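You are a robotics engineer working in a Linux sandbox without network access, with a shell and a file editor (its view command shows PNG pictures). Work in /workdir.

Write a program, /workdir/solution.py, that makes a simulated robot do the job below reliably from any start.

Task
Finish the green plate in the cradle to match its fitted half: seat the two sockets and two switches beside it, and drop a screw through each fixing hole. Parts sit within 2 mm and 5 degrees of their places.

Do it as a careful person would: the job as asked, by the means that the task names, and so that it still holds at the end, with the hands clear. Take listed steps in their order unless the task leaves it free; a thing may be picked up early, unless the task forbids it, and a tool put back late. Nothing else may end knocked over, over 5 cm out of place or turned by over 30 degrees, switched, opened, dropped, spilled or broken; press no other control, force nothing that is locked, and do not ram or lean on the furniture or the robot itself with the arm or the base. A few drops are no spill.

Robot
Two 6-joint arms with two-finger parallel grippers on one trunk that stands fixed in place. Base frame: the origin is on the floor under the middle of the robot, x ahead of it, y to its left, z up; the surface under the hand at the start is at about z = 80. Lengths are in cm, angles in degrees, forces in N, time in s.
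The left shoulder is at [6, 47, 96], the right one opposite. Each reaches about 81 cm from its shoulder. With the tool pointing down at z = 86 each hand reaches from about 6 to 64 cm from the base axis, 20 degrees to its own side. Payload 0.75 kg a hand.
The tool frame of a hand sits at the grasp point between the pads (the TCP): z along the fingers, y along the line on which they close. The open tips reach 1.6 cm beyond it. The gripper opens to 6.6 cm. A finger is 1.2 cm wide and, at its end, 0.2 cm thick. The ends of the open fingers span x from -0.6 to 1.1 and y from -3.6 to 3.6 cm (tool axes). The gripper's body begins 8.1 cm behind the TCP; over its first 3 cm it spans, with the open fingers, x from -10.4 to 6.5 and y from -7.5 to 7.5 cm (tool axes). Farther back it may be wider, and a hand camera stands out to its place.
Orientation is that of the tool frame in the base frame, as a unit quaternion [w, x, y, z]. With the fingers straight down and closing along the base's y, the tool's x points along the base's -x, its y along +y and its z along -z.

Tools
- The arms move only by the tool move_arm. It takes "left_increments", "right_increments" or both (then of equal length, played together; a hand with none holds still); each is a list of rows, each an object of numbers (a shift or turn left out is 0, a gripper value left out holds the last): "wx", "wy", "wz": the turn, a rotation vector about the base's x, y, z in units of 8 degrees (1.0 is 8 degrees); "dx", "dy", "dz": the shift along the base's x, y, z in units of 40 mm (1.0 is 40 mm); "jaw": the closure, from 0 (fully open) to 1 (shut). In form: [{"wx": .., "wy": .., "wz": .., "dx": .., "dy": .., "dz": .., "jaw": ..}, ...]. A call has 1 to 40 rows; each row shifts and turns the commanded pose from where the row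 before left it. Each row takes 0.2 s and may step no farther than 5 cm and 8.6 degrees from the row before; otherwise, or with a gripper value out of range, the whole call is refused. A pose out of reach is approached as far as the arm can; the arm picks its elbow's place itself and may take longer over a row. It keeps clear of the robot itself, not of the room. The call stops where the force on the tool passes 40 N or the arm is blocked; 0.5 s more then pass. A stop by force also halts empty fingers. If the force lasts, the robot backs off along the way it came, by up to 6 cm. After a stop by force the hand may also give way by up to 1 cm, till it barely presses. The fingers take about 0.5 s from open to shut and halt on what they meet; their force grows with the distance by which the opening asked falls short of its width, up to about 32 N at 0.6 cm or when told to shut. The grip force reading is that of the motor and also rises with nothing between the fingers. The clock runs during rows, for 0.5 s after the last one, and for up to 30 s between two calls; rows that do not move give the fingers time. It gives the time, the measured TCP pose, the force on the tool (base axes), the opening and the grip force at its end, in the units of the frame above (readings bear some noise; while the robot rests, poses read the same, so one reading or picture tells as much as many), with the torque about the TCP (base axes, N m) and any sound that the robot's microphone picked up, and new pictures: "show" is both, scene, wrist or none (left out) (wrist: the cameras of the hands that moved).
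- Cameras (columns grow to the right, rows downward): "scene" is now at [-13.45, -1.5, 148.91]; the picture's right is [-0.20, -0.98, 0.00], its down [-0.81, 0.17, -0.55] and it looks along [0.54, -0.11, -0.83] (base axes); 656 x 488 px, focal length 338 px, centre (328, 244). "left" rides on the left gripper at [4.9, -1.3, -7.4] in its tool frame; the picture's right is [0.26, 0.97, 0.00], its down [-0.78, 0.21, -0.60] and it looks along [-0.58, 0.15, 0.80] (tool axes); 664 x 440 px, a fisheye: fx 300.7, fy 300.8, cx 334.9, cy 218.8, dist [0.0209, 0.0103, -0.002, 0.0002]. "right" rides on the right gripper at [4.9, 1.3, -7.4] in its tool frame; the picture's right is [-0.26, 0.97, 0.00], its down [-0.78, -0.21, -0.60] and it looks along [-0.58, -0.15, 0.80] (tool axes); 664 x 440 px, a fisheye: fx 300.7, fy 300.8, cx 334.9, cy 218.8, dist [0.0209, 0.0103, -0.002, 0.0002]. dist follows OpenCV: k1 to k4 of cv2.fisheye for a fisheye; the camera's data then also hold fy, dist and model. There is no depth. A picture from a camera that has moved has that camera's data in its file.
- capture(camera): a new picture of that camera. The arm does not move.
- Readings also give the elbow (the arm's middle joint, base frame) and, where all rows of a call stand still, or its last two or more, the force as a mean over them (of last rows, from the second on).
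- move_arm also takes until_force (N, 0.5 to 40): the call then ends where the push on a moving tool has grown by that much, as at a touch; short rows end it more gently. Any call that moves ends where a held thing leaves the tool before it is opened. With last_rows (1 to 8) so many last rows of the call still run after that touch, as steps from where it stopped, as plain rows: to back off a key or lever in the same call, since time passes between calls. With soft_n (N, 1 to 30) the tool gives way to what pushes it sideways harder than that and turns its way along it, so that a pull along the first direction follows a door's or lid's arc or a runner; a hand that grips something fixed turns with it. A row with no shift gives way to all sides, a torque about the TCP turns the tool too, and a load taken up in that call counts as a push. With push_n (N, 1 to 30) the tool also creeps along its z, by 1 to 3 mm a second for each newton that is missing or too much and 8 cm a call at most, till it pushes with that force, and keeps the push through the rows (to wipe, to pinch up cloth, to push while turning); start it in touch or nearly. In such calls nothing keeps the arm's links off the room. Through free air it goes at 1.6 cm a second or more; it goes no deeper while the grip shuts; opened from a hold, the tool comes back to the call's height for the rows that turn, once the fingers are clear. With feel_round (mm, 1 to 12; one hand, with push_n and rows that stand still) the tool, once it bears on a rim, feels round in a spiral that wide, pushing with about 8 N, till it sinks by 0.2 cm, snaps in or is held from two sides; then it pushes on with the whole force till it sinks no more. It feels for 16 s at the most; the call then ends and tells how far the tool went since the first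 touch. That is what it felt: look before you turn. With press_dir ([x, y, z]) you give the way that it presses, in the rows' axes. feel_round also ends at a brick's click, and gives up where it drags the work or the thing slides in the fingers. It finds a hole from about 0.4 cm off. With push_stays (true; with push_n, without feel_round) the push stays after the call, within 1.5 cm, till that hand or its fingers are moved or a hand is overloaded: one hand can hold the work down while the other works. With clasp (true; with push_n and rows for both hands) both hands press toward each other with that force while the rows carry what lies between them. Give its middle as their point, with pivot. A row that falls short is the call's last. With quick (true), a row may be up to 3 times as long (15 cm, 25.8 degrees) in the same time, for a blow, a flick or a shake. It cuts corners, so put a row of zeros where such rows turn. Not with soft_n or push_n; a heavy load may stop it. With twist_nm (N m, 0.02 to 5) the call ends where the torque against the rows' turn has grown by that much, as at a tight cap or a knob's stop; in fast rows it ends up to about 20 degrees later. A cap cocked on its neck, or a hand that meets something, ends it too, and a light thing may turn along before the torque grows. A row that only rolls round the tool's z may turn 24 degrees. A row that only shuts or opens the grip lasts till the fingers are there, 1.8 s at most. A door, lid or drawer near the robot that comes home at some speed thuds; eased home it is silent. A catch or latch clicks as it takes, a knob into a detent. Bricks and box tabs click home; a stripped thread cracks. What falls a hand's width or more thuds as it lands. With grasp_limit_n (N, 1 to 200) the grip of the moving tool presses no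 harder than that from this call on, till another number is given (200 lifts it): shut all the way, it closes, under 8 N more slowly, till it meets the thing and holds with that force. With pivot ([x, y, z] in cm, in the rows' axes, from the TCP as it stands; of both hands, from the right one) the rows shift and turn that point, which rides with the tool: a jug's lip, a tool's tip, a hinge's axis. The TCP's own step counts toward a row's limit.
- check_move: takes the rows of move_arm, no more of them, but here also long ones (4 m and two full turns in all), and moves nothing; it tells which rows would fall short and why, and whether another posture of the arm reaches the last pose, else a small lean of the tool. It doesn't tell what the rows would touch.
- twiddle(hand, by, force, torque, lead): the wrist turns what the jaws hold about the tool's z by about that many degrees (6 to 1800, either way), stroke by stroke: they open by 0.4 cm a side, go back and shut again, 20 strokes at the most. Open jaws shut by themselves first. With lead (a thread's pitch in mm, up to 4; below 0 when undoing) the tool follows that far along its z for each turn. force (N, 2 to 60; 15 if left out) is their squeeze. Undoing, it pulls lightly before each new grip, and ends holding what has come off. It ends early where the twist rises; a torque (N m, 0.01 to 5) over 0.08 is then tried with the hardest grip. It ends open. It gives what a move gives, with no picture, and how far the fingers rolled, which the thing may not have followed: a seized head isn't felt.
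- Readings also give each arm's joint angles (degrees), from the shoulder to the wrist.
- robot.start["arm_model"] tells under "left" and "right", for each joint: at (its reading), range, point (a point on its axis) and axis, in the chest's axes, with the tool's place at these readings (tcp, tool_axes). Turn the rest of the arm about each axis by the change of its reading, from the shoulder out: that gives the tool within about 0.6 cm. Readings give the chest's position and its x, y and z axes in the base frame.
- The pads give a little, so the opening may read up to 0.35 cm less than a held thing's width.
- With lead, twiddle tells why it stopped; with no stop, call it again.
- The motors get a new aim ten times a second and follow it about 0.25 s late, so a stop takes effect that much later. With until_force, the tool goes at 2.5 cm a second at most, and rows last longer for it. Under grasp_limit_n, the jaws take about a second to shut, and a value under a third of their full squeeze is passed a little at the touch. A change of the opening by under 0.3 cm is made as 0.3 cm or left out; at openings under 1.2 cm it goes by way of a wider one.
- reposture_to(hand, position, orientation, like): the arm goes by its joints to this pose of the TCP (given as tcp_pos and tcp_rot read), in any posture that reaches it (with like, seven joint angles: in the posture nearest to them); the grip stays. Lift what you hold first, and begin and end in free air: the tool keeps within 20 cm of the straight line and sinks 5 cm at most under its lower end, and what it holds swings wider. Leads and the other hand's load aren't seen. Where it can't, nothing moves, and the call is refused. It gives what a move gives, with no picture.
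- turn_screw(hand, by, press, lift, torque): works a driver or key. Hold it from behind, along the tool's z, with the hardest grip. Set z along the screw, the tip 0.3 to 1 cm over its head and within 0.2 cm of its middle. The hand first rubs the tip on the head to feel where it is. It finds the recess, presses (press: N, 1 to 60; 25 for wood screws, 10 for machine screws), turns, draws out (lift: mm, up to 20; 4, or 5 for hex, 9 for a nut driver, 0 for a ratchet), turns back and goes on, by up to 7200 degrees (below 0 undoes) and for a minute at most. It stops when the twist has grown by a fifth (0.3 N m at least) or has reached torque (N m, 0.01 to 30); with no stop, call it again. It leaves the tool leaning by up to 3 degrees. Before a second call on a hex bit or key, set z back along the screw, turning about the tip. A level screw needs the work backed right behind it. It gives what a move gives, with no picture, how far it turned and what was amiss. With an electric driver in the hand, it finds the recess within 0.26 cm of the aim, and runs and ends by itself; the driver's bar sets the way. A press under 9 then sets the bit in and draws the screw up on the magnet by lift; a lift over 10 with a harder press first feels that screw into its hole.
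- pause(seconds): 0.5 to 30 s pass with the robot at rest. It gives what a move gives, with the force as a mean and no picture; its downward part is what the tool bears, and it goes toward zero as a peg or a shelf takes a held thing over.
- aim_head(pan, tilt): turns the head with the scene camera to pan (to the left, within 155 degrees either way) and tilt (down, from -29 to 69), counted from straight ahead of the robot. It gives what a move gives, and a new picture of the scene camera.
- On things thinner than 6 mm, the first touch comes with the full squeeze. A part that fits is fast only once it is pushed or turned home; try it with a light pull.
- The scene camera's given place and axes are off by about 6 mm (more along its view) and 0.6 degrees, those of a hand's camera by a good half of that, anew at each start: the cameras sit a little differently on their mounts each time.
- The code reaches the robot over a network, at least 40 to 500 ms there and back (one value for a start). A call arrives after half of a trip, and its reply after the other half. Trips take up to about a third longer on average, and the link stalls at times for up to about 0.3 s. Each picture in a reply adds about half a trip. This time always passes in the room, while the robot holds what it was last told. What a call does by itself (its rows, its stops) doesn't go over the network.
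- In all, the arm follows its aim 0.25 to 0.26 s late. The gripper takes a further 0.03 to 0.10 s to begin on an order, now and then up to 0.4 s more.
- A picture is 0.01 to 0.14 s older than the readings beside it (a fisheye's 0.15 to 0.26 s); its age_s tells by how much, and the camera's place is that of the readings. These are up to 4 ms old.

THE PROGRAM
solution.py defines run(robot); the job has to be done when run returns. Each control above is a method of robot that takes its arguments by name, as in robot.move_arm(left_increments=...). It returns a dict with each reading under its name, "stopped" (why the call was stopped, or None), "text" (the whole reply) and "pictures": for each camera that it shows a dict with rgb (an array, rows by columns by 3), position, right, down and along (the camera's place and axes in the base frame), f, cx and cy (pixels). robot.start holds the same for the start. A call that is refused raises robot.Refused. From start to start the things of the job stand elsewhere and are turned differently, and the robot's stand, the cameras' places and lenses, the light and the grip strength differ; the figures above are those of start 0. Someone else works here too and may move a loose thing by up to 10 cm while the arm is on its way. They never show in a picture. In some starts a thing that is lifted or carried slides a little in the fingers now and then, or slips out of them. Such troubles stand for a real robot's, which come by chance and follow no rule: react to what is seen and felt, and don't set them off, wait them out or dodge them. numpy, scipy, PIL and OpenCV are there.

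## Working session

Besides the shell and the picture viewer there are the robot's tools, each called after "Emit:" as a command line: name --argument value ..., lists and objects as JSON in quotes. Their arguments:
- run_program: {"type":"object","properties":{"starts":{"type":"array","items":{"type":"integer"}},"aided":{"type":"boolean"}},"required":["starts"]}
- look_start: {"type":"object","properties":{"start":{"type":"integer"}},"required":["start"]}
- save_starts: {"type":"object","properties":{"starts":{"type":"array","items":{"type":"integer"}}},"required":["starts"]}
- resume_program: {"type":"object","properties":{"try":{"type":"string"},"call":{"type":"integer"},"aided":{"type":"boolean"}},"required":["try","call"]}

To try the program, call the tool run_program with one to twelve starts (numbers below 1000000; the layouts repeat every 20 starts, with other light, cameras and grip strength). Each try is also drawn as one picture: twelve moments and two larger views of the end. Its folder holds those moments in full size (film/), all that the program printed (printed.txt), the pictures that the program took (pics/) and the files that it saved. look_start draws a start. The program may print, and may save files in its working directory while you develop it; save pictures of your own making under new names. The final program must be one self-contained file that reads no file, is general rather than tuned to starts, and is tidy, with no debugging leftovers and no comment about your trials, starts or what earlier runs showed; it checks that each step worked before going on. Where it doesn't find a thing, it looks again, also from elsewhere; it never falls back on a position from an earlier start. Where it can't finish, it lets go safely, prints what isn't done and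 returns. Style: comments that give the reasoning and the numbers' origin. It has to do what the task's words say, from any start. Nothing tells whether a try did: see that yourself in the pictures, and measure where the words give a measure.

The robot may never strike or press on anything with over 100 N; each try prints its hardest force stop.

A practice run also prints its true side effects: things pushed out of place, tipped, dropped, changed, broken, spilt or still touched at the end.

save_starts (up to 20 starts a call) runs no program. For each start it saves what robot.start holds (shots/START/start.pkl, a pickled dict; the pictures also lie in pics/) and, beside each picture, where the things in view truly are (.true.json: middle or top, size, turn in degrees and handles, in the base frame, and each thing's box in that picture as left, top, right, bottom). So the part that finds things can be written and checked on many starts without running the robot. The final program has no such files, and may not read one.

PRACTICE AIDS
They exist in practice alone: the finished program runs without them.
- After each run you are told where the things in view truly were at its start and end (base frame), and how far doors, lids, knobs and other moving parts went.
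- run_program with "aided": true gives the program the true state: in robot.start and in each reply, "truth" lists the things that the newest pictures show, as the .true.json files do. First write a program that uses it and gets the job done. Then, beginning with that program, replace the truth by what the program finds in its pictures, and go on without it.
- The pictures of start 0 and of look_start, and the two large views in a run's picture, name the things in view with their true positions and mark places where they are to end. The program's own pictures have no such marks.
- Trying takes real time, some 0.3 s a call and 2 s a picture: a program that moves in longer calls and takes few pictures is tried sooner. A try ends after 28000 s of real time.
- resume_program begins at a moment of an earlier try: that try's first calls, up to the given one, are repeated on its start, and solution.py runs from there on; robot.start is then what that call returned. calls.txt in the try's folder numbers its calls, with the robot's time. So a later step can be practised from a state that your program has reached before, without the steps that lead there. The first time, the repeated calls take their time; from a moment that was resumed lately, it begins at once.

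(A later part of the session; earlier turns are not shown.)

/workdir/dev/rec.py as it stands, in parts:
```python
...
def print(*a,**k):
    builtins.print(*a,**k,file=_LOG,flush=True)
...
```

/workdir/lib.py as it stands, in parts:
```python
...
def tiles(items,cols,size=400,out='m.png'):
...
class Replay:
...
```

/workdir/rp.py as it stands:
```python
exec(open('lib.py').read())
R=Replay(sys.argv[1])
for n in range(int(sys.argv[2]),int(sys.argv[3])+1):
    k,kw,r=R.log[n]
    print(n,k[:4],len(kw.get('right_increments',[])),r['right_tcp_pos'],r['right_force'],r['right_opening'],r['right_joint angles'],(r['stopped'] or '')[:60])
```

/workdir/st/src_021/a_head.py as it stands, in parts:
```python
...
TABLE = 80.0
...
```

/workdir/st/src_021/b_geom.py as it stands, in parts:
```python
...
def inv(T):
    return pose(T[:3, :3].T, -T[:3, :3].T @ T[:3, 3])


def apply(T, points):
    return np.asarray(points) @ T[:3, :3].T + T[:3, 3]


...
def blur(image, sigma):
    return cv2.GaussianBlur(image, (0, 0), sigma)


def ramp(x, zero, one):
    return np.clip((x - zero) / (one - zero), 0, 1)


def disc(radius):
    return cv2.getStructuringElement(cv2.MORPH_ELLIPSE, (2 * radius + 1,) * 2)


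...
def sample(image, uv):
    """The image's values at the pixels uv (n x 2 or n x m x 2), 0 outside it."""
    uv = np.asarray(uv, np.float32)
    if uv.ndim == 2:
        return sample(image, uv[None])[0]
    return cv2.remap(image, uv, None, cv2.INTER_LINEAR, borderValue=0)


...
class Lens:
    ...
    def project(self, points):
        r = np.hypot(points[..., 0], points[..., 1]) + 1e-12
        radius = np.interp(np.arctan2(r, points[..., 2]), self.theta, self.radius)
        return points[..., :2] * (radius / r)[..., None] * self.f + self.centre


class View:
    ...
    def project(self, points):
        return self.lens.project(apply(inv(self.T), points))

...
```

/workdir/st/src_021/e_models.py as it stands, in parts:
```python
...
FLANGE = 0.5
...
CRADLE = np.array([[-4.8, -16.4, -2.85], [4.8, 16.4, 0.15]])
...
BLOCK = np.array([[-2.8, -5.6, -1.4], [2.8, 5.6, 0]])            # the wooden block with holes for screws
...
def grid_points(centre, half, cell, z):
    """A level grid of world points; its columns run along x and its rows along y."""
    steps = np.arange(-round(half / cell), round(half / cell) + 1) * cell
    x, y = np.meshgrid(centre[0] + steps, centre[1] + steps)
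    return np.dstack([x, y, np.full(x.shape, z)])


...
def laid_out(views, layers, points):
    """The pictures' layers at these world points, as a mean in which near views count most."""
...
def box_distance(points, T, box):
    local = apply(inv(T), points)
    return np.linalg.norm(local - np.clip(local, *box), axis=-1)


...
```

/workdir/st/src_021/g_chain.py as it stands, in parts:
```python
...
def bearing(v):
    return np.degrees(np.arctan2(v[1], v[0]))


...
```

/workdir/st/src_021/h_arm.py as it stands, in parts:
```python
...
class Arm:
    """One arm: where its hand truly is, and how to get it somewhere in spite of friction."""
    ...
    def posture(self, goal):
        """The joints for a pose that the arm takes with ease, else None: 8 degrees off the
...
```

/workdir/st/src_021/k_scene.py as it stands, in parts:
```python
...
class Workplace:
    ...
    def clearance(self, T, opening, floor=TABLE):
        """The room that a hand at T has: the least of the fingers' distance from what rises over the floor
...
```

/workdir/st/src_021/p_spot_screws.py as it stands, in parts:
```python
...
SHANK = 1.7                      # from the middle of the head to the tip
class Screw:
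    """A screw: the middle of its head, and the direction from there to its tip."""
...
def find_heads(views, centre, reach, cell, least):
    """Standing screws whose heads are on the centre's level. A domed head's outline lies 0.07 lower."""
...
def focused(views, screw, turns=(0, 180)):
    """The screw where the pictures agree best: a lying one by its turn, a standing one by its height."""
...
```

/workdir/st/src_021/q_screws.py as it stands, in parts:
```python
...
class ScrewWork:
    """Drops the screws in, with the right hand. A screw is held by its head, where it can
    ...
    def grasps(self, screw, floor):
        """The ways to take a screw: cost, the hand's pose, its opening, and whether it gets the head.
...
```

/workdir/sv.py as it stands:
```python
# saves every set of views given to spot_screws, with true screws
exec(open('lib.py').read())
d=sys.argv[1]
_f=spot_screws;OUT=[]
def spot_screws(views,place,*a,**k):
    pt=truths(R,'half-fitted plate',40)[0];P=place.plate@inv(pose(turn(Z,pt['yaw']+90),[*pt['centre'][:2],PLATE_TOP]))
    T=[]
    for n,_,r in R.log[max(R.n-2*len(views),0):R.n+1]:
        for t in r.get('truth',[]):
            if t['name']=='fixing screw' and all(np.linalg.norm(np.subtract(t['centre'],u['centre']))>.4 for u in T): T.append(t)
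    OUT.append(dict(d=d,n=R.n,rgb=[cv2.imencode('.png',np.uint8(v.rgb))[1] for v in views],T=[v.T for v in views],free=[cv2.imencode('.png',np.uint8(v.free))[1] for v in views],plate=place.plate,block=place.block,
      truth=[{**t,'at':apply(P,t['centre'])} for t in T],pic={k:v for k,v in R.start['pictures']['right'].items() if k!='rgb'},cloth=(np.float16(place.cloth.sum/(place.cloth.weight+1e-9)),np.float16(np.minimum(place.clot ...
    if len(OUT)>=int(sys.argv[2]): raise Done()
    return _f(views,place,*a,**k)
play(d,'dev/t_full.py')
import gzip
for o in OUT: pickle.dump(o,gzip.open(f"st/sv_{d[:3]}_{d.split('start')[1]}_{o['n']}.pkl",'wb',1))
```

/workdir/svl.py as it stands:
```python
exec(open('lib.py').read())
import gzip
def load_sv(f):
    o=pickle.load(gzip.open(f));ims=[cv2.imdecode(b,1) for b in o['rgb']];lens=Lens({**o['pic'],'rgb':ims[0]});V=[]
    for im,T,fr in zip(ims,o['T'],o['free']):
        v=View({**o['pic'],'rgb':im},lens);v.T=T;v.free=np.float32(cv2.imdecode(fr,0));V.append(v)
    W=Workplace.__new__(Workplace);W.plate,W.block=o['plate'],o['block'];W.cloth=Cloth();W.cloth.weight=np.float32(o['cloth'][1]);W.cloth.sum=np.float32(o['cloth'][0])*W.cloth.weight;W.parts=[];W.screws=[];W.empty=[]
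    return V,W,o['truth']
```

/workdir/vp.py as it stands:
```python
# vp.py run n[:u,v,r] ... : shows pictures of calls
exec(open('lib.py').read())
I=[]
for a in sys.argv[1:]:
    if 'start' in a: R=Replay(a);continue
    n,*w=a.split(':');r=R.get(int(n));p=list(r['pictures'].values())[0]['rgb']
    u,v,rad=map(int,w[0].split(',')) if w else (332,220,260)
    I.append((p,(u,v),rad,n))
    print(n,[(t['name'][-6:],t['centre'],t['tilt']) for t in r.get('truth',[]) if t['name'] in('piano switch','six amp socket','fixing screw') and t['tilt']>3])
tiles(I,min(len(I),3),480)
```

View /workdir/m.png

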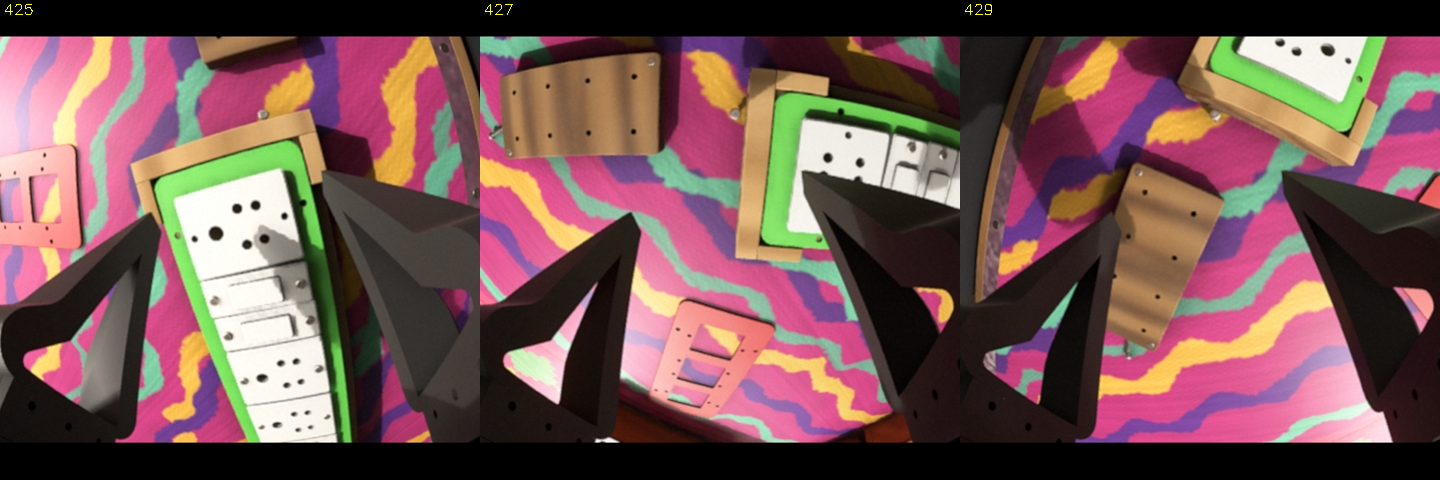

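```bash
cd /workdir && for d in 021_start61 021_start63 021_start64 021_start67 021_start69 021_start70 021_start77 021_start79 020_start43 020_start44 020_start46 020_start48 020_start50 020_start53 020_start55 020_start56; do echo $d; done | xargs -P2 -I{} python3 sv.py {} 1 2>&1 | sort | uniq -c; cat > t6.py <<'E'
exec(open('svl.py').read())
I=[]
for f in sorted(glob.glob('st/sv_*_3?.pkl')):
    V,W,T=load_sv(f)
    wh=[];mg=[];st=[];sc=[]
    pts=apply(W.plate,[(x,y,FLANGE) for x in np.linspace(-2.5,2.5,15) for y in np.linspace(.5,13.5,40)])
    for v in V:
        uv=v.project(pts);c=sample(v.rgb,uv)[sample(v.free,uv)>.99];wh.append(c);mg.append(np.median(v.rgb[v.magenta],0))
    wh=np.concatenate(wh);ok=wh.max(1)<250
    for t in T:
        if t['tilt']<10:
            h=t['at']+.78*Z
            s=focused(V,Screw(h,-Z,0));sc.append(round(float(s.score),2))
            g=grid_points(s.head,.2,.04,s.head[2]);st.append(laid_out(V,lambda v:cv2.split(v.rgb),g).mean((0,1)))
            if s.score<.5:
                g=grid_points(s.head,.8,.02,s.head[2]-.07)
                vs=sorted([v for v in V if sample(v.free,v.project(h[None]))[0]>.5],key=lambda v:np.linalg.norm(v.eye-h))
                I+=[(sample(v.rgb,v.project(g)),(40,40),40,f[10:12]) for v in vs[:2]]+[(255*laid_out(V,lambda v:[v.steel],g)[...,0],(40,40),40,sc[-1])]
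    n=lambda c:(c/c[1]).round(2)[[0,2]]
    print(f[6:-4],'white',n(np.median(wh[ok],0)),round(ok.mean(),2),'steel',n(np.median(st,0)),'mag',np.median(mg,0).round(),sorted(sc))
tiles(I,12,120)
E
python3 t6.py
```

```text
     16 end Done()
018_20_31 white [0.99 1.  ] 0.97 steel [1.06 0.97] mag [182.  71. 132.] [0.68, 0.68, 0.69, 0.72, 0.73, 0.73, 0.76, 0.77]
018_21_31 white [0.97 0.97] 0.99 steel [1.07 0.94] mag [160.  60. 112.] [0.68, 0.69, 0.73, 0.74, 0.74, 0.76]
018_22_31 white [1. 1.] 0.91 steel [1.08 0.97] mag [184.  72. 136.] [0.69, 0.73, 0.73, 0.74, 0.75, 0.77]
018_23_31 white [1.   0.97] 0.99 steel [1.1  0.96] mag [198.  76. 134.] [0.51, 0.52, 0.58, 0.67, 0.71, 0.71, 0.71, 0.72]
019_40_31 white [1.01 1.02] 1.0 steel [1.12 1.  ] mag [146.  55. 106.] [0.67, 0.68, 0.72, 0.72, 0.73, 0.77, 0.77, 0.77]
019_41_31 white [1.01 0.96] 0.99 steel [1.09 0.94] mag [190.  73. 131.] [0.71, 0.72, 0.73, 0.74, 0.76, 0.8]
019_45_31 white [1.   0.99] 0.31 steel [1.09 0.97] mag [193.  72. 132.] [0.63, 0.64, 0.67, 0.68, 0.69, 0.7, 0.72]
019_49_31 white [1.   0.99] 0.5 steel [1.09 0.99] mag [208.  82. 150.] [0.51, 0.54, 0.62, 0.62, 0.71, 0.73, 0.73]
019_51_31 white [1.03 0.96] 0.28 steel [1.11 0.95] mag [205.  76. 136.] [0.53, 0.54, 0.63, 0.64, 0.67, 0.69, 0.71]
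019_52_31 white [1.04 0.97] 0.81 steel [1.12 0.95] mag [216.  86. 148.] [0.5, 0.55, 0.57, 0.68, 0.74, 0.75]
020_43_31 white [0.97 1.01] 0.29 steel [1.06 1.01] mag [211.  86. 160.] [0.61, 0.66, 0.67, 0.7, 0.71, 0.76, 0.76, 0.77]
020_44_31 white [0.97 1.02] 1.0 steel [1.07 0.99] mag [172.  70. 131.] [0.53, 0.64, 0.72, 0.72, 0.73, 0.77]
020_46_31 white [0.97 1.01] 0.5 steel [1.04 0.94] mag [221.  91. 161.] [0.51, 0.67, 0.69, 0.7, 0.76, 0.76, 0.77]
020_48_31 white [1. 1.] 1.0 steel [1.07 0.97] mag [168.  65. 120.] [0.59, 0.61, 0.65, 0.7, 0.72, 0.73]
020_50_31 white [1.   1.03] 1.0 steel [1.07 0.97] mag [146.  52. 106.] [0.59, 0.66, 0.7, 0.71, 0.77]
020_53_31 white [0.94 1.03] 0.69 steel [1.01 1.02] mag [202.  84. 159.] [0.58, 0.67, 0.69, 0.75, 0.75, 0.76, 0.78, 0.79]
020_55_31 white [0.97 1.  ] 0.7 steel [1.06 0.99] mag [192.  77. 143.] [0.51, 0.54, 0.62, 0.64, 0.74, 0.75, 0.78]
020_56_31 white [0.99 0.99] 0.6 steel [1.06 0.94] mag [191.  73. 136.] [0.6, 0.67, 0.68, 0.7, 0.7, 0.72, 0.74, 0.74]
021_61_31 white [1.01 0.97] 1.0 steel [1.1  0.95] mag [164.  61. 112.] [0.57, 0.59, 0.59, 0.68, 0.69, 0.69]
021_63_31 white [0.97 1.01] 0.21 steel [1.09 1.02] mag [218.  88. 170.] [0.6, 0.64, 0.68, 0.69, 0.7, 0.72, 0.75, 0.77]
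021_64_31 white [1.02 0.96] 0.83 steel [1.15 0.91] mag [190.  68. 124.] [0.38, 0.45, 0.48, 0.49, 0.54, 0.61]
021_67_31 white [1.03 0.95] 0.43 steel [1.11 0.94] mag [209.  80. 139.] [0.45, 0.56, 0.6, 0.61, 0.63, 0.63, 0.65]
021_69_31 white [0.98 1.  ] 1.0 steel [1.08 0.97] mag [164.  62. 117.] [0.54, 0.61, 0.63, 0.69, 0.73, 0.74, 0.76]
021_70_31 white [1.01 0.97] 0.64 steel [1.02 0.93] mag [210.  83. 148.] [0.61, 0.64, 0.7, 0.75, 0.76]
021_77_31 white [0.97 1.  ] 0.57 steel [1.05 0.98] mag [199.  84. 152.] [0.44, 0.62, 0.67, 0.69, 0.69, 0.7, 0.73, 0.77]
021_79_31 white [0.99 0.99] 0.54 steel [1.04 0.96] mag [216.  92. 159.] [0.59, 0.64, 0.66, 0.67, 0.67, 0.69, 0.7, 0.7]
```

View /workdir/m.png

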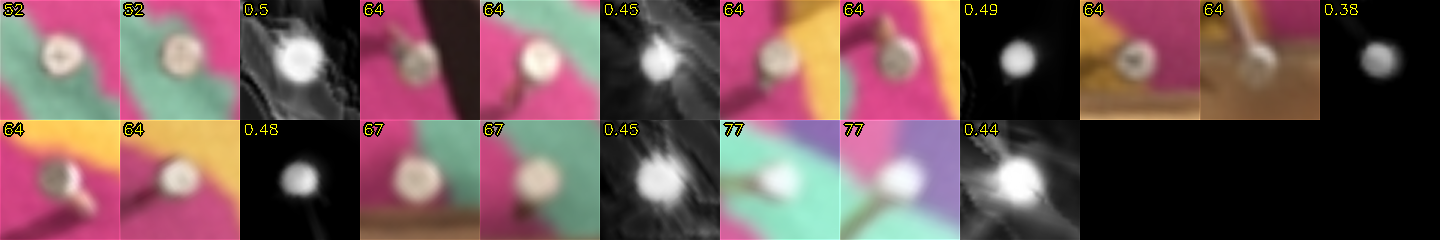

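```bash
cd /workdir && cat > t7.py <<'E'
exec(open('svl.py').read())
def steel(v,tint,adapt,lo=.66,hi=.84):
    m=np.median(v.rgb[v.magenta],0);k=(m[0]/m[2]/1.38)**adapt
    r,g,b=cv2.split(np.float32(blur(v.rgb,.6)/(tint[0]*k,1,tint[1]/k)))
    high,low=np.maximum.reduce([r,g,b])+3,np.minimum.reduce([r,g,b])
    redder=(r-g)/high
    seam=np.minimum(-cv2.erode(redder,disc(2)),cv2.dilate(redder,disc(2)))
    return ramp(low/high,lo,hi)*ramp(seam,.2,.08)
VAR=[((1,1),0),((1.08,.97),0),((1.08,.97),.5),((1.1,.95),.5,.7,.86),((1.1,.95),.5,.62,.8)]
TR=[[] for v in VAR];FA=[[] for v in VAR]
for f in sorted(glob.glob('st/sv_*_3?.pkl'))[int(sys.argv[1])::2]:
    V,W,T=load_sv(f)
    for k,var in enumerate(VAR):
        for v in V: v.steel=steel(v,*var)
        for t in T:
            if t['tilt']<10: TR[k].append(focused(V,Screw(t['at']+.78*Z,-Z,0)).score)
        c=apply(W.plate,(-1,-21,0))
        F=[s.score for s in find_heads(V,np.r_[c[:2],TABLE+SHANK],24,.08,.2) if min(np.linalg.norm((t['at']-s.head)[:2]) for t in T)>1 and -16.5<apply(inv(W.plate),s.head)[0]<11 and box_distance(s.head,W.plate,CRADLE)>.5 and box_distance(s.head,W.block,BLOCK)>.5]
        FA[k].append(max(F,default=.2))
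for var,a,b in zip(VAR,TR,FA): print(var,np.sort(a)[:5].round(2),np.median(a).round(2),np.sort(b)[-4:].round(2))
E
python3 t7.py 0 > /tmp/a & python3 t7.py 1; wait; cat /tmp/a
```

```text
((1, 1), 0) [0.45 0.5  0.51 0.51 0.52] 0.7 [0.3  0.32 0.39 0.46]
((1.08, 0.97), 0) [0.32 0.43 0.46 0.51 0.52] 0.69 [0.34 0.42 0.44 0.45]
((1.08, 0.97), 0.5) [0.43 0.48 0.5  0.52 0.52] 0.7 [0.29 0.42 0.43 0.44]
((1.1, 0.95), 0.5, 0.7, 0.86) [0.46 0.48 0.5  0.51 0.51] 0.71 [0.33 0.44 0.44 0.47]
((1.1, 0.95), 0.5, 0.62, 0.8) [0.29 0.31 0.31 0.32 0.34] 0.64 [0.27 0.28 0.36 0.42]
((1, 1), 0) [0.38 0.44 0.45 0.48 0.49] 0.69 [0.29 0.33 0.4  0.4 ]
((1.08, 0.97), 0) [0.34 0.4  0.45 0.49 0.5 ] 0.71 [0.4  0.41 0.43 0.44]
((1.08, 0.97), 0.5) [0.35 0.42 0.47 0.5  0.51] 0.71 [0.36 0.41 0.44 0.44]
((1.1, 0.95), 0.5, 0.7, 0.86) [0.39 0.47 0.48 0.48 0.53] 0.71 [0.4  0.44 0.48 0.51]
((1.1, 0.95), 0.5, 0.62, 0.8) [0.21 0.29 0.34 0.36 0.36] 0.67 [0.32 0.33 0.34 0.45]
```

```bash
cd /workdir && sed -i 's/def steel(v,tint,adapt,lo=.66,hi=.84)/def steel(v,tint,adapt,lo=.66,hi=.84,a=-.15,b_=-.05)/; s/return ramp(low\/high,lo,hi)\*/return ramp(redder,a,b_)*ramp(low\/high,lo,hi)*/; s/^VAR=.*/VAR=[((1,1),0),((1,1),0,.62,.8),((1.06,.97),0,.66,.84,-.2,-.1),((1.04,.94),0,.66,.84,-.2,-.1),((1.04,.94),0.5,.66,.84,-.2,-.1)]/' t7.py; python3 t7.py 0 > /tmp/a & python3 t7.py 1; wait; cat /tmp/a
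```

```text
((1, 1), 0) [0.51 0.53 0.54 0.55 0.56] 0.71 [0.3  0.3  0.39 0.46]
((1, 1), 0, 0.62, 0.8) [0.45 0.47 0.54 0.57 0.59] 0.72 [0.29 0.39 0.44 0.46]
((1.06, 0.97), 0, 0.66, 0.84, -0.2, -0.1) [0.37 0.47 0.5  0.54 0.54] 0.72 [0.33 0.43 0.44 0.48]
((1.04, 0.94), 0, 0.66, 0.84, -0.2, -0.1) [0.35 0.48 0.51 0.52 0.53] 0.71 [0.39 0.43 0.46 0.48]
((1.04, 0.94), 0.5, 0.66, 0.84, -0.2, -0.1) [0.5  0.52 0.52 0.53 0.53] 0.71 [0.33 0.43 0.45 0.47]
((1, 1), 0) [0.38 0.48 0.49 0.49 0.51] 0.69 [0.29 0.33 0.4  0.4 ]
((1, 1), 0, 0.62, 0.8) [0.39 0.44 0.46 0.48 0.53] 0.71 [0.33 0.36 0.41 0.42]
((1.06, 0.97), 0, 0.66, 0.84, -0.2, -0.1) [0.38 0.44 0.48 0.49 0.49] 0.72 [0.39 0.43 0.43 0.47]
((1.04, 0.94), 0, 0.66, 0.84, -0.2, -0.1) [0.41 0.46 0.47 0.49 0.5 ] 0.72 [0.44 0.45 0.47 0.5 ]
((1.04, 0.94), 0.5, 0.66, 0.84, -0.2, -0.1) [0.42 0.48 0.49 0.53 0.54] 0.71 [0.39 0.45 0.47 0.51]
```

```bash
cd /workdir && cat > t8.py <<'E'
exec(open('svl.py').read())
V,W,T=load_sv('st/sv_021_64_31.pkl');R=Replay('021_start64')
W.right=Arm(R,'right');W.left=Arm(R,'left');W.robot=R;SW=ScrewWork(W)
s=Screw(np.array([35.52,-37.06,81.5]),-Z,.4);print(apply(inv(W.plate),s.head),[apply(inv(W.plate),t['at']) for t in T if np.linalg.norm(t['at']-s.middle)<1])
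O=[]
for c,G,o,h in SW.grasps(s,TABLE):
    if o==1.6:
        r=W.clearance(G,o)
        if r>.02: O.append((c+150*max(.6-r,0),c,r,G))
for t,c,r,G in sorted(O,key=lambda o:o[0])[:14]: print(round(t),round(c),round(r,2),round(bearing(-G[:3,0])),(G[:3,:3].T@-Z).round(2),apply(inv(G),s.head).round(2),apply(inv(W.plate),G[:3,3]).round(2),W.right.posture(G) is not None)
E
python3 t8.py
```

```text
[ -2.551 -16.945  -1.35 ] [array([ -2.6 , -16.9 ,  -1.95])]
99 15 0.04 94 [0.34 0.   0.94] [-0.25  0.   -0.55] [ -2.55 -16.99  -1.95] True
101 30 0.13 94 [0.34 0.   0.94] [-0.25  0.   -0.3 ] [ -2.54 -17.08  -1.72] True
109 49 0.2 94 [0.34 0.   0.94] [-0.42  0.   -0.55] [ -2.54 -17.15  -2.01] True
111 40 0.13 94 [0.5  0.   0.87] [-0.25  0.   -0.3 ] [ -2.55 -17.01  -1.73] True
111 64 0.29 94 [0.34 0.   0.94] [-0.42  0.   -0.3 ] [ -2.53 -17.24  -1.78] True
123 74 0.28 94 [0.5  0.   0.87] [-0.42 -0.   -0.3 ] [ -2.54 -17.16  -1.82] True
126 59 0.15 94 [0.5  0.   0.87] [-0.42  0.   -0.55] [ -2.55 -17.03  -2.04] True
142 72 0.13 -86 [-0.17  0.    0.98] [ 0.3   0.   -0.55] [ -2.54 -17.14  -1.94] True
143 73 0.13 79 [0.5  0.   0.87] [-0.42 -0.   -0.3 ] [ -2.59 -17.15  -1.82] True
146 63 0.05 79 [0.34 0.   0.94] [-0.42 -0.   -0.3 ] [ -2.61 -17.23  -1.78] True
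147 92 0.23 -86 [-0.17  0.    0.98] [ 0.4   0.   -0.55] [ -2.53 -17.24  -1.96] True
148 67 0.06 -86 [0. 0. 1.] [ 0.4   0.   -0.55] [ -2.53 -17.34  -1.9 ] True
150 87 0.18 -86 [-0.17  0.    0.98] [ 0.3  0.  -0.3] [ -2.54 -17.19  -1.7 ] True
154 82 0.12 -86 [-0.34  0.    0.94] [ 0.3   0.   -0.55] [ -2.55 -17.04  -1.97] True
```

```bash
cd /workdir && cat > t9.py <<'E'
import glob,re,sys,numpy as np,collections
C=collections.Counter()
for f in sorted(glob.glob(f'runs/{sys.argv[1]}*/log.txt')):
    S=[]
    for l in open(f):
        m=re.match(r'\s+settle (\d) \[(.*)\]',l)
        if m:
            if m[1]=='0': S.append([])
            S[-1].append(np.array(m[2].split(),float))
    for s in S:
        C[len(s)]+=1
        if any(np.abs(e).max()>.26 for e in s[1:]): print(f[5:16],[e.tolist() for e in s])
print(sorted(C.items()))
E
python3 t9.py 02; python3 t9.py 019
```

```text
020_start46 [[-0.11, 0.02, 0.3], [-0.06, -0.16, 0.33], [-0.06, -0.16, 0.14], [-0.07, 0.05, -0.04]]
020_start48 [[0.09, -0.21, -0.46], [0.01, 0.08, -0.48], [-0.04, -0.01, -0.4], [-0.15, 0.16, -0.37], [-0.03, -0.02, -0.2]]
020_start48 [[-0.03, 0.01, -0.33], [-0.0, -0.0, -0.26], [0.06, -0.08, -0.16], [-0.14, 0.26, -0.4], [0.12, -0.09, 0.07]]
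020_start50 [[0.1, 0.23, -0.14], [0.15, 0.24, 0.26], [0.19, 0.3, 0.24], [-0.01, 0.17, 0.23]]
020_start53 [[0.03, 0.14, -0.24], [-0.33, -0.11, 0.05]]
020_start56 [[0.14, 0.14, 0.45], [0.37, 0.25, 0.76], [0.17, 0.18, 0.51], [0.28, 0.12, 0.62], [0.33, 0.12, 0.71], [-0.07, -0.08, 0.16]]
020_start56 [[-0.14, -0.12, -0.51], [0.09, -0.01, -0.27], [0.1, -0.0, -0.22], [-0.11, -0.11, -0.43], [-0.04, -0.07, -0.34], [-0.22, -0.17, -0.54]]
020_start56 [[0.02, 0.27, -0.05], [0.15, 0.29, 0.15], [0.22, 0.24, 0.31], [0.32, 0.26, 0.23], [0.34, 0.23, 0.58], [0.44, 0.08, 0.62]]
021_start61 [[-0.05, 0.07, -0.51], [0.04, 0.04, -0.44], [-0.02, 0.09, -0.48], [-0.06, 0.03, -0.31], [-0.07, 0.03, -0.29]]
021_start63 [[0.14, -0.11, -0.16], [0.34, -0.06, -0.14], [0.25, -0.29, -0.07], [0.26, -0.04, -0.2], [0.21, 0.12, -0.1], [0.1, -0.15, 0.02]]
021_start63 [[0.2, 0.08, 0.04], [0.22, 0.16, 0.03], [0.13, 0.04, 0.0], [0.29, 0.04, 0.05], [0.31, 0.02, -0.15], [0.05, 0.05, -0.12]]
021_start64 [[-0.1, -0.08, -0.53], [-0.07, 0.01, -0.48], [0.03, 0.01, -0.54], [-0.14, -0.01, -0.54], [-0.01, -0.01, -0.52], [-0.11, -0.02, -0.6]]
021_start64 [[0.14, 0.06, 0.01], [0.28, -0.06, 0.07], [-0.05, -0.13, -0.09], [-0.15, -0.06, -0.06]]
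021_start64 [[-0.21, -0.24, -0.51], [-0.21, -0.23, -0.5], [-0.21, -0.23, -0.5], [-0.2, -0.23, -0.5], [-0.21, -0.26, -0.5], [-0.19, -0.24, -0.5]]
021_start64 [[-0.2, -0.12, -0.51], [-0.2, -0.15, -0.5], [-0.2, -0.11, -0.51], [-0.2, -0.14, -0.51], [-0.19, -0.14, -0.51], [-0.2, -0.17, -0.51]]
021_start69 [[-0.11, 0.01, -0.15], [0.01, -0.04, 0.11], [0.28, -0.07, 0.13], [-0.03, 0.06, 0.09]]
021_start69 [[0.3, -0.13, -0.14], [0.28, -0.14, 0.06]]
021_start69 [[0.23, -0.23, 0.15], [0.17, 0.0, 0.17], [0.07, 0.0, -0.28], [0.07, -0.01, -0.06]]
021_start69 [[0.06, -0.2, -0.09], [-0.14, 0.23, -0.36], [0.02, -0.0, -0.14], [-0.06, 0.08, -0.18], [-0.02, -0.01, -0.13], [0.06, -0.15, 0.03]]
021_start69 [[-0.26, -0.13, -0.03], [-0.29, -0.02, -0.14], [-0.23, 0.11, -0.08], [-0.13, 0.02, -0.09]]
021_start70 [[0.09, 0.26, -0.11], [0.18, -0.17, 0.14], [0.25, 0.15, 0.2], [-0.24, -0.04, -0.08], [0.33, 0.03, 0.37], [0.06, 0.02, 0.24]]
021_start70 [[0.19, -0.14, -0.04], [0.24, -0.33, -0.03], [0.31, -0.15, -0.08], [0.3, -0.12, 0.02], [0.23, -0.1, -0.06], [0.16, -0.22, -0.04]]
021_start77 [[-0.15, -0.12, -0.48], [-0.18, -0.15, -0.49], [-0.16, -0.14, -0.48], [-0.17, -0.17, -0.48], [-0.12, -0.16, -0.49], [-0.15, -0.22, -0.49]]
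021_start77 [[0.15, 0.02, 0.27], [0.18, -0.01, 0.35]]
021_start77 [[0.29, 0.09, 0.16], [0.33, 0.05, 0.18], [0.3, 0.0, 0.18], [0.23, -0.01, 0.25], [0.14, 0.07, 0.01]]
021_start79 [[0.39, -0.16, 0.08], [-0.1, 0.06, 0.37], [-0.01, -0.04, -0.05]]
[(1, 231), (2, 109), (3, 40), (4, 39), (5, 8), (6, 30)]
019_start41 [[-0.12, 0.05, -0.22], [-0.28, 0.15, 0.25], [-0.05, -0.03, 0.11], [0.09, 0.08, -0.02]]
019_start45 [[-0.06, -0.08, -0.11], [-0.03, 0.09, 0.43], [-0.01, 0.15, 0.16], [0.0, 0.04, 0.13], [-0.01, 0.14, 0.08]]
019_start45 [[-0.21, -0.17, -0.3], [0.12, 0.15, -0.11], [0.25, 0.1, 0.43], [0.03, 0.05, -0.11], [0.12, 0.07, 0.18], [-0.01, -0.05, 0.07]]
019_start47 [[-0.05, 0.12, 0.24], [-0.07, 0.11, 0.33], [0.06, 0.22, 0.5], [0.03, 0.1, -0.06]]
019_start49 [[-0.26, -0.03, 0.01], [0.06, 0.16, 0.13], [0.18, -0.14, 0.53], [0.03, -0.03, 0.14], [0.17, -0.22, 0.32], [-0.15, 0.12, -0.05]]
019_start49 [[-0.05, -0.14, 0.14], [-0.04, -0.01, -0.2], [0.21, -0.22, 0.53], [-0.15, 0.01, -0.32], [-0.14, -0.09, -0.29], [0.04, -0.19, 0.16]]
019_start49 [[0.07, 0.02, -0.49], [-0.06, 0.28, -0.5], [-0.1, 0.09, -0.27], [-0.01, -0.08, -0.25], [-0.01, -0.16, 0.13], [-0.09, 0.07, -0.22]]
019_start51 [[-0.27, 0.11, 0.12], [-0.12, 0.33, -0.13], [-0.14, 0.08, 0.09], [-0.05, 0.24, -0.13], [-0.15, -0.02, -0.01], [-0.04, 0.15, -0.03]]
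019_start51 [[0.16, -0.05, 0.12], [0.2, -0.05, 0.2], [0.25, -0.02, 0.15], [0.05, -0.22, 0.03], [0.39, 0.01, 0.11], [-0.0, -0.13, -0.2]]
019_start51 [[-0.03, 0.08, -0.35], [0.01, -0.29, 0.02], [-0.02, -0.17, -0.09]]
019_start51 [[0.26, 0.1, 0.1], [-0.28, 0.14, -0.05], [0.03, 0.01, -0.05]]
[(1, 150), (2, 66), (3, 30), (4, 19), (5, 7), (6, 19)]
```

```bash
cd /workdir && grep -B9 -A8 -m1 'settle 0 \[-0.05  0.07 -0.51' runs/021_start61/log.txt | grep -v 'settle [1-9]'; echo; grep -B9 -A9 -m1 'settle 0 \[-0.1  -0.08 -0.53' runs/021_start64/log.txt| grep -v 'settle [1-9]'; echo; grep -B7 -A9 -m1 'settle 0 \[-0.15 -0.12 -0.48' runs/021_start77/log.txt| grep -v 'settle [1-9]'; echo;  grep -B7 -A9 -m1 'settle 0 \[ 0.09 -0.21 -0.46' runs/020_start48/log.txt| grep -v 'settle [1-9]'
```

```text
plate [(np.float32(0.71), array([ 36.872, -14.711]))]
found [('switch', 0.89, [40.4, 9.7]), ('switch', 0.91, [25.6, 17.7]), ('socket', 0.85, [28.0, 8.3]), ('socket', 0.88, [56.0, 2.5]), ('switch', 0.64, [62.8, -28.3]), ('switch', 0.62, [69.2, -22.3])]
pick socket left False [[-0.0, 1.0, -0.0], [0.98, 0.0, 0.21], [0.21, 0.0, -0.98]]
   look 35 right True 48 0.98 [-0.02  0.01  0.  ]
   look 38 left True 84 0.97 [ 0.63 -0.01 -0.17]
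   look 40 left True 89 0.95 [0.07 0.01 0.  ]
  measure socket [27.9   8.52 82.05] -99.1 0.89 [152, 15, 194, 16, 152, 19, 194, 14]
   look 42 left True 84 0.91 [0.   0.01 0.01]
  measure socket [27.89  8.53 82.05] -99.1 0.82 [121, 13, 178, 11, 179, 13, 119, 11]
   settle 0 [-0.05  0.07 -0.51]
   settle 0 [-0.14 -0.1  -0.29]
  gripped 5.56 5.6
   look 51 left True 66 0.94 [-0.    0.02  0.01]

found [('switch', 0.85, [35.5, 8.5]), ('socket', 0.86, [52.1, 3.7]), ('switch', 0.78, [56.1, 16.7]), ('switch', 0.62, [62.9, -32.5]), ('switch', 0.61, [69.5, -26.1]), ('switch', 0.56, [67.1, -28.7])]
pick switch left False [[0.0, 1.0, 0.0], [0.98, -0.0, 0.21], [0.21, 0.0, -0.98]]
   look 63 left True 63 0.94 [-0.05 -0.79 -0.38]
   look 65 left True 112 0.96 [-0.11 -0.03  0.12]
   look 67 left True 129 0.95 [ 0.03 -0.04  0.07]
  measure switch [35.58  8.33 82.05] 43.0 0.92 [115, 116]
   look 69 left True 120 0.92 [-0.01  0.03 -0.01]
  measure switch [35.58  8.33 82.05] 43.0 0.87 [109, 110]
   settle 0 [-0.03 -0.11 -0.28]
   settle 0 [-0.1  -0.08 -0.53]
  gripped 5.54 5.6
   look 78 left True 101 0.87 [-0.    0.03 -0.01]
  first fit [62, 63, 63, 17, 22] [ 0.01  0.02 -0.  ]
  stage [27.9  0.8 80. ] 0 short 0

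  gripped 5.55 5.6
   look 77 right True 78 0.84 [-0.01 -0.   -0.01]
  first fit [51, 48, 51, 59, 1] [ 0.11 -0.21  0.  ]
   look 80 right True 79 0.98 [0.   0.04 0.02]
   holes 0.38
  hold True [-0.21 -0.01 -0.03  0.01 -0.01 -0.01] slide -0.31 rest 6.9
   settle 0 [-0.11 -0.04  0.07]
   settle 0 [-0.15 -0.12 -0.48]
  down [0.34 0.24 1.75] 0.66
   look 90 right True 75 0.99 [ 0.   -0.    0.02]
   holes 0.35
  hold True [-0.14  0.01  0.21 -0.01 -0.01  0.02] slide 0.0 rest 3.2

pick socket left False [[0.0, -1.0, 0.0], [-1.0, -0.0, 0.0], [0.0, 0.0, -1.0]]
   look 35 left True 56 0.95 [0.39 0.06 0.5 ]
   look 37 left True 54 0.98 [ 0.04 -0.03 -0.04]
   look 39 left True 76 0.97 [-0.03  0.04 -0.06]
  measure socket [44.36 13.08 82.06] 173.5 0.9 [196, 15, 140, 15, 196, 15, 140, 15]
   look 41 left True 71 0.95 [ 0.03 -0.08  0.03]
  measure socket [44.37 13.08 82.07] 173.4 0.97 [212, 14, 152, 13, 211, 12, 152, 12]
   settle 0 [ 0.09 -0.21 -0.46]
   settle 0 [-0.03  0.01 -0.33]
```

```bash
cd /workdir && sed -i "s/^R=Replay(sys.argv\[1\])/R=Replay(sys.argv[1]);S=(sys.argv+['right'])[4]/; s/'right_/S+'_/g" rp.py && python3 rp.py 021_start64 68 77 left; python3 rp.py 021_start61 41 50 left; awk '/^=====/{p=($2>60&&$2<90)} p' runs/021_start77/log.txt | grep -v 'settle [1-9]' | cut -c1-150; python3 vp.py 021_start77 77:330,200,120 80:330,200,120 90:330,200,120
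```

```text
68 move 10 [36.17, 8.49, 84.96] [-0.9, 2.7, -2.7] 6.6 [50.9, 44.4, 0.0, 63.0, 2.7, 87.0, 1.9] 
41 move 10 [28.32, 8.43, 85.01] [-1.0, -1.7, -0.5] 6.6 [55.9, 30.7, 0.0, 87.5, 9.8, 69.1, 43.1] 
77 []
80 []
90 []Traceback (most recent call last):
  File "/workdir/rp.py", line 5, in <module>
    print(n,k[:4],len(kw.get(S+'_increments',[])),r[S+'_tcp_pos'],r[S+'_force'],r[S+'_opening'],r[S+'_joint angles'],(r['stopped'] or '')[:60])
                                                  ~^^^^^^^^^^^^^^
KeyError: 'left_tcp_pos'
Traceback (most recent call last):
  File "/workdir/rp.py", line 5, in <module>
    print(n,k[:4],len(kw.get(S+'_increments',[])),r[S+'_tcp_pos'],r[S+'_force'],r[S+'_opening'],r[S+'_joint angles'],(r['stopped'] or '')[:60])
                                                  ~^^^^^^^^^^^^^^
KeyError: 'left_tcp_pos'
```

```bash
cd /workdir && cat > rp.py <<'E'
exec(open('lib.py').read())
R=Replay(sys.argv[1]);S=(sys.argv+['right'])[4]
for n in range(int(sys.argv[2]),int(sys.argv[3])+1):
    k,kw,r=R.log[n]
    if k!='move_arm' or S+'_increments' not in kw: continue
    rows=kw[S+'_increments'];d=np.cumsum([[4*w[a] for a in('dx','dy','dz')] for w in rows],0)
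    print(n,len(rows),'cmd',d[-1].round(2),'minz',d[:,2].min().round(2),r[S+'_tcp_pos'],r[S+'_force'],r[S+'_opening'],r[S+'_joint angles'][:4],(r['stopped'] or '')[:60])
E
python3 rp.py 021_start64 66 77 left; python3 rp.py 021_start61 41 50 left;  grep -A32 'look 7[01] ' runs/021_start77/log.txt | grep -v 'settle [1-9]' | cut -c1-150
```

```text
66 12 cmd [-1.14  2.08 -3.85] minz -4.07 [36.46, 8.16, 87.1] [7.7, -9.1, -3.2] 6.6 [50.8, 44.5, 0.0, 58.8] 
68 10 cmd [-0.25  0.23 -2.56] minz -2.68 [36.17, 8.49, 84.96] [-0.9, 2.7, -2.7] 6.6 [50.9, 44.4, 0.0, 63.0] 
70 7 cmd [-0.05  0.01 -0.71] minz -0.76 [36.13, 8.27, 84.62] [-0.1, -0.7, -0.6] 6.6 [50.9, 44.4, 0.0, 63.7] 
71 9 cmd [-0.16  0.21 -1.34] minz -1.36 [36.05, 8.4, 83.57] [-2.8, 2.3, 1.8] 6.6 [50.9, 44.4, 0.0, 65.7] 
72 6 cmd [-0.02  0.03 -0.06] minz -0.06 [36.08, 8.49, 83.53] [4.0, -4.2, 1.5] 6.6 [50.9, 44.4, 0.0, 65.7] 
73 8 cmd [-0.01  0.01 -0.05] minz -0.05 [36.03, 8.54, 83.61] [-3.1, 3.2, 2.6] 6.6 [50.9, 44.4, 0.0, 65.6] 
74 6 cmd [ 0.   -0.01 -0.05] minz -0.05 [36.11, 8.42, 83.57] [1.8, -1.9, 2.7] 6.6 [50.9, 44.4, 0.0, 65.6] 
75 8 cmd [-0.02  0.03 -0.04] minz -0.04 [36.04, 8.5, 83.58] [-3.5, 4.1, 2.6] 6.6 [50.9, 44.4, 0.0, 65.7] 
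76 6 cmd [-0.01 -0.01 -0.03] minz -0.03 [36.11, 8.42, 83.63] [3.8, -3.8, 2.8] 6.6 [50.9, 44.4, 0.0, 65.5] 
77 3 cmd [0. 0. 0.] minz 0.0 [36.1, 8.44, 83.59] [5.0, -6.2, 4.9] 5.54 [50.8, 44.4, 0.0, 65.6] 
41 10 cmd [-0.42  0.24 -2.54] minz -2.84 [28.32, 8.43, 85.01] [-1.0, -1.7, -0.5] 6.6 [55.9, 30.7, 0.0, 87.5] 
43 8 cmd [-0.25 -0.03 -0.72] minz -1.01 [28.13, 8.49, 84.61] [-3.0, 3.9, 1.9] 6.6 [55.9, 30.7, 0.0, 88.4] 
44 6 cmd [-0.02 -0.05 -0.02] minz -0.04 [28.03, 8.47, 84.56] [-3.0, 6.1, 2.0] 6.6 [55.9, 30.7, 0.0, 88.4] 
45 8 cmd [-0.02  0.01 -0.06] minz -0.29 [28.1, 8.5, 84.59] [-2.5, 5.0, 1.8] 6.6 [55.9, 30.7, 0.0, 88.4] 
46 6 cmd [ 0.   -0.03 -0.02] minz -0.02 [28.1, 8.44, 84.42] [-2.3, 2.2, 0.7] 6.6 [55.9, 31.0, 0.0, 88.3] 
47 8 cmd [-0.03  0.03 -0.16] minz -0.41 [28.1, 8.44, 84.39] [-5.1, 6.1, 0.5] 6.6 [55.9, 31.1, 0.0, 88.1] 
48 9 cmd [-0.26  0.03 -1.36] minz -1.63 [27.89, 8.35, 83.12] [-1.0, 1.1, 2.4] 6.6 [56.2, 32.2, 0.0, 89.1] 
49 5 cmd [-0.06  0.02 -0.07] minz -0.35 [27.65, 8.61, 82.91] [-5.7, 7.4, 1.6] 6.6 [56.2, 32.2, 0.0, 89.5] 
50 3 cmd [0. 0. 0.] minz 0.0 [27.67, 8.62, 82.92] [-0.8, 3.3, 3.5] 5.56 [56.2, 32.2, 0.0, 89.5] 
```

View /workdir/m.png

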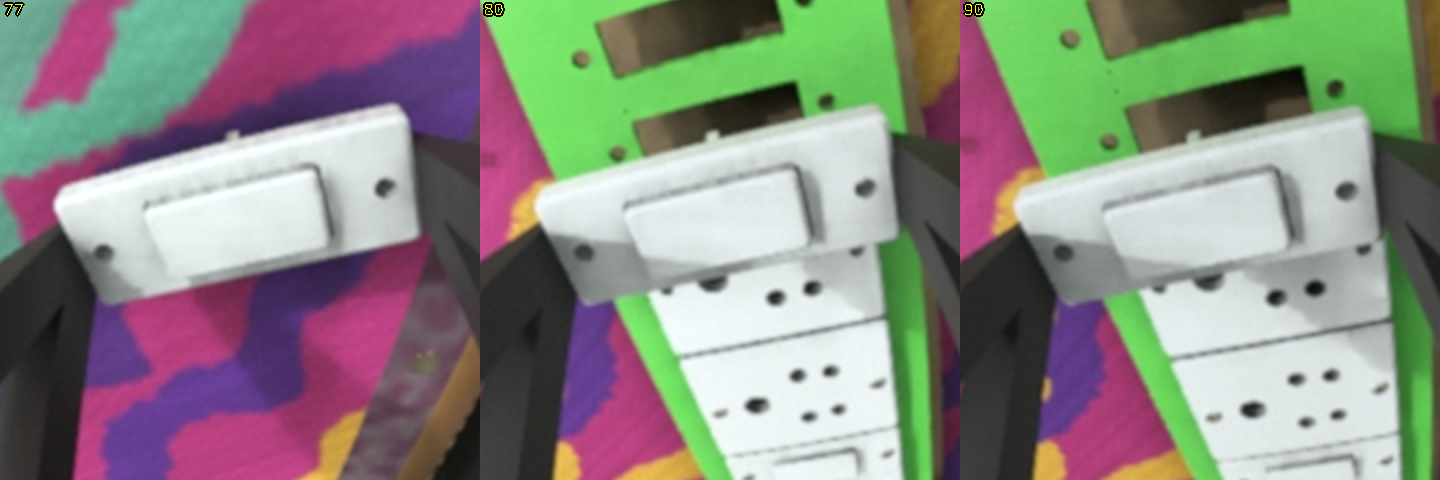

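```bash
cd /workdir && grep -H '  hold ' runs/021*/log.txt | awk -F'[][]' '{split($2,a," "); if (a[1]^2+a[3]^2>0.01 || a[5]^2>4) print}' | cut -c10-; grep -c '  hold ' runs/021*/log.txt | xargs; cat > t10.py <<'E'
exec(open('lib.py').read())
for d in sorted(glob.glob(f'runs/{sys.argv[1]}*')):
    R=Replay(d[5:]);F=[(r[s+'_force'][2],n) for n,(k,kw,r) in enumerate(R.log) for s in('left','right') if s+'_increments' in kw]
    print(d[5:],np.percentile([f for f,n in F],[1,50,90]).round(1),sorted(F)[::-1][:9])
E
python3 t10.py 021
```

```text
start61/log.txt:  hold True [-0.14 -0.02  0.15 -0.01  0.02  0.03] slide -0.06 rest 3.6
start61/log.txt:  hold True [ 0.15 -0.01 -0.24  0.01 -0.   -0.01] slide 0.02 rest 3.9
start61/log.txt:  hold True [-0.03  0.   -0.02  0.    4.96 -0.01] slide -0.08 rest 0.6
start61/log.txt:  hold True [ 0.07 -0.01 -0.09  0.02 -0.09  0.01] slide 0.02 rest 0.7
start61/log.txt:  hold True [-0.04  0.01  0.09 -0.01 -4.99  0.02] slide 0.02 rest 0.3
start63/log.txt:  hold True [-0.08  0.01  0.05 -0.01  4.95  0.04] slide -0.07 rest 1.1
start63/log.txt:  hold False [-0.04  0.    0.04  0.   10.   -0.04] slide -0.03 rest 0.3
start64/log.txt:  hold True [ 0.03 -0.   -0.1   0.01  4.97 -0.02] slide -0.07 rest 0.1
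start64/log.txt:  hold True [-0.06  0.01  0.01  0.02 -4.98 -0.03] slide -0.07 rest 0.6
start64/log.txt:  hold True [-0.08  0.01  0.07 -0.02  0.05 -0.01] slide -0.04 rest 0.9
start64/log.txt:  hold True [ 0.07  0.    0.08  0.04  0.01 -0.07] slide 0.14 rest 0.3
start64/log.txt:  hold True [-0.2   0.01 -0.08  0.02  0.   -0.03] slide -0.35 rest 6.4
start67/log.txt:  hold True [-0.04 -0.    0.01  0.   -4.98 -0.  ] slide -0.05 rest 0.3
start67/log.txt:  hold True [-0.03  0.01  0.03 -0.02 -4.97  0.06] slide -0.01 rest 0.1
start69/log.txt:  hold True [-0.05 -0.01  0.07 -0.01 -4.96  0.03] slide -0.01 rest 0.4
start70/log.txt:  hold True [-0.08 -0.01  0.09 -0.   -4.98  0.01] slide -0.02 rest 0.9
start77/log.txt:  hold True [-0.21 -0.01 -0.03  0.01 -0.01 -0.01] slide -0.31 rest 6.9
start77/log.txt:  hold True [-0.14  0.01  0.21 -0.01 -0.01  0.02] slide 0.0 rest 3.2
start77/log.txt:  hold True [-0.11 -0.    0.19 -0.02 -0.01  0.03] slide 0.02 rest 1.9
start79/log.txt:  hold True [-0.03  0.01  0.5  -0.03  4.93  0.03] slide 0.43 rest 0.5
start79/log.txt:  hold False [-0.07  0.    0.05  0.01 -9.96 -0.01] slide -0.05 rest 0.8
runs/021_start61/log.txt:7 runs/021_start63/log.txt:9 runs/021_start64/log.txt:7 runs/021_start67/log.txt:5 runs/021_start69/log.txt:5 runs/021_start70/log.txt:8 runs/021_start77/log.txt:7 runs/021_start79/log.txt:4
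021_start61 [-3.5 -0.7  1. ] [(7.4, 289), (6.5, 286), (6.1, 288), (5.6, 56), (5.2, 287), (4.7, 132), (4.6, 422), (4.6, 285), (4.4, 77)]
021_start63 [-3.  -0.8  0.6] [(10.4, 138), (6.5, 153), (3.7, 151), (2.8, 198), (2.8, 149), (1.8, 107), (1.5, 236), (1.5, 134), (1.4, 132)]
021_start64 [-3.3 -0.8  1.3] [(23.3, 557), (21.5, 553), (20.0, 555), (19.5, 556), (18.7, 436), (18.0, 554), (16.9, 437), (16.8, 434), (15.2, 433)]
021_start67 [-3.5 -1.   0.4] [(8.4, 383), (3.9, 384), (2.8, 220), (2.4, 366), (2.3, 221), (1.9, 364), (1.8, 363), (1.7, 361), (1.5, 45)]
021_start69 [-3.7 -0.9  0.8] [(3.1, 126), (2.9, 398), (2.8, 353), (2.8, 135), (2.8, 128), (2.7, 134), (2.2, 198), (2.2, 127), (2.1, 349)]
021_start70 [-3.1 -0.9  0.3] [(3.9, 124), (2.3, 2), (1.9, 113), (1.8, 392), (1.7, 184), (1.7, 34), (1.5, 430), (1.4, 140), (1.4, 121)]
021_start77 [-3.7 -0.9  0.6] [(12.9, 88), (6.5, 87), (6.2, 82), (4.9, 84), (4.4, 85), (4.0, 86), (3.2, 336), (3.2, 125), (2.7, 459)]
021_start79 [-3.2 -0.9  0.4] [(3.4, 167), (2.2, 141), (1.8, 117), (1.3, 171), (1.3, 60), (1.2, 43), (1.2, 1), (0.8, 110), (0.8, 87)]
```

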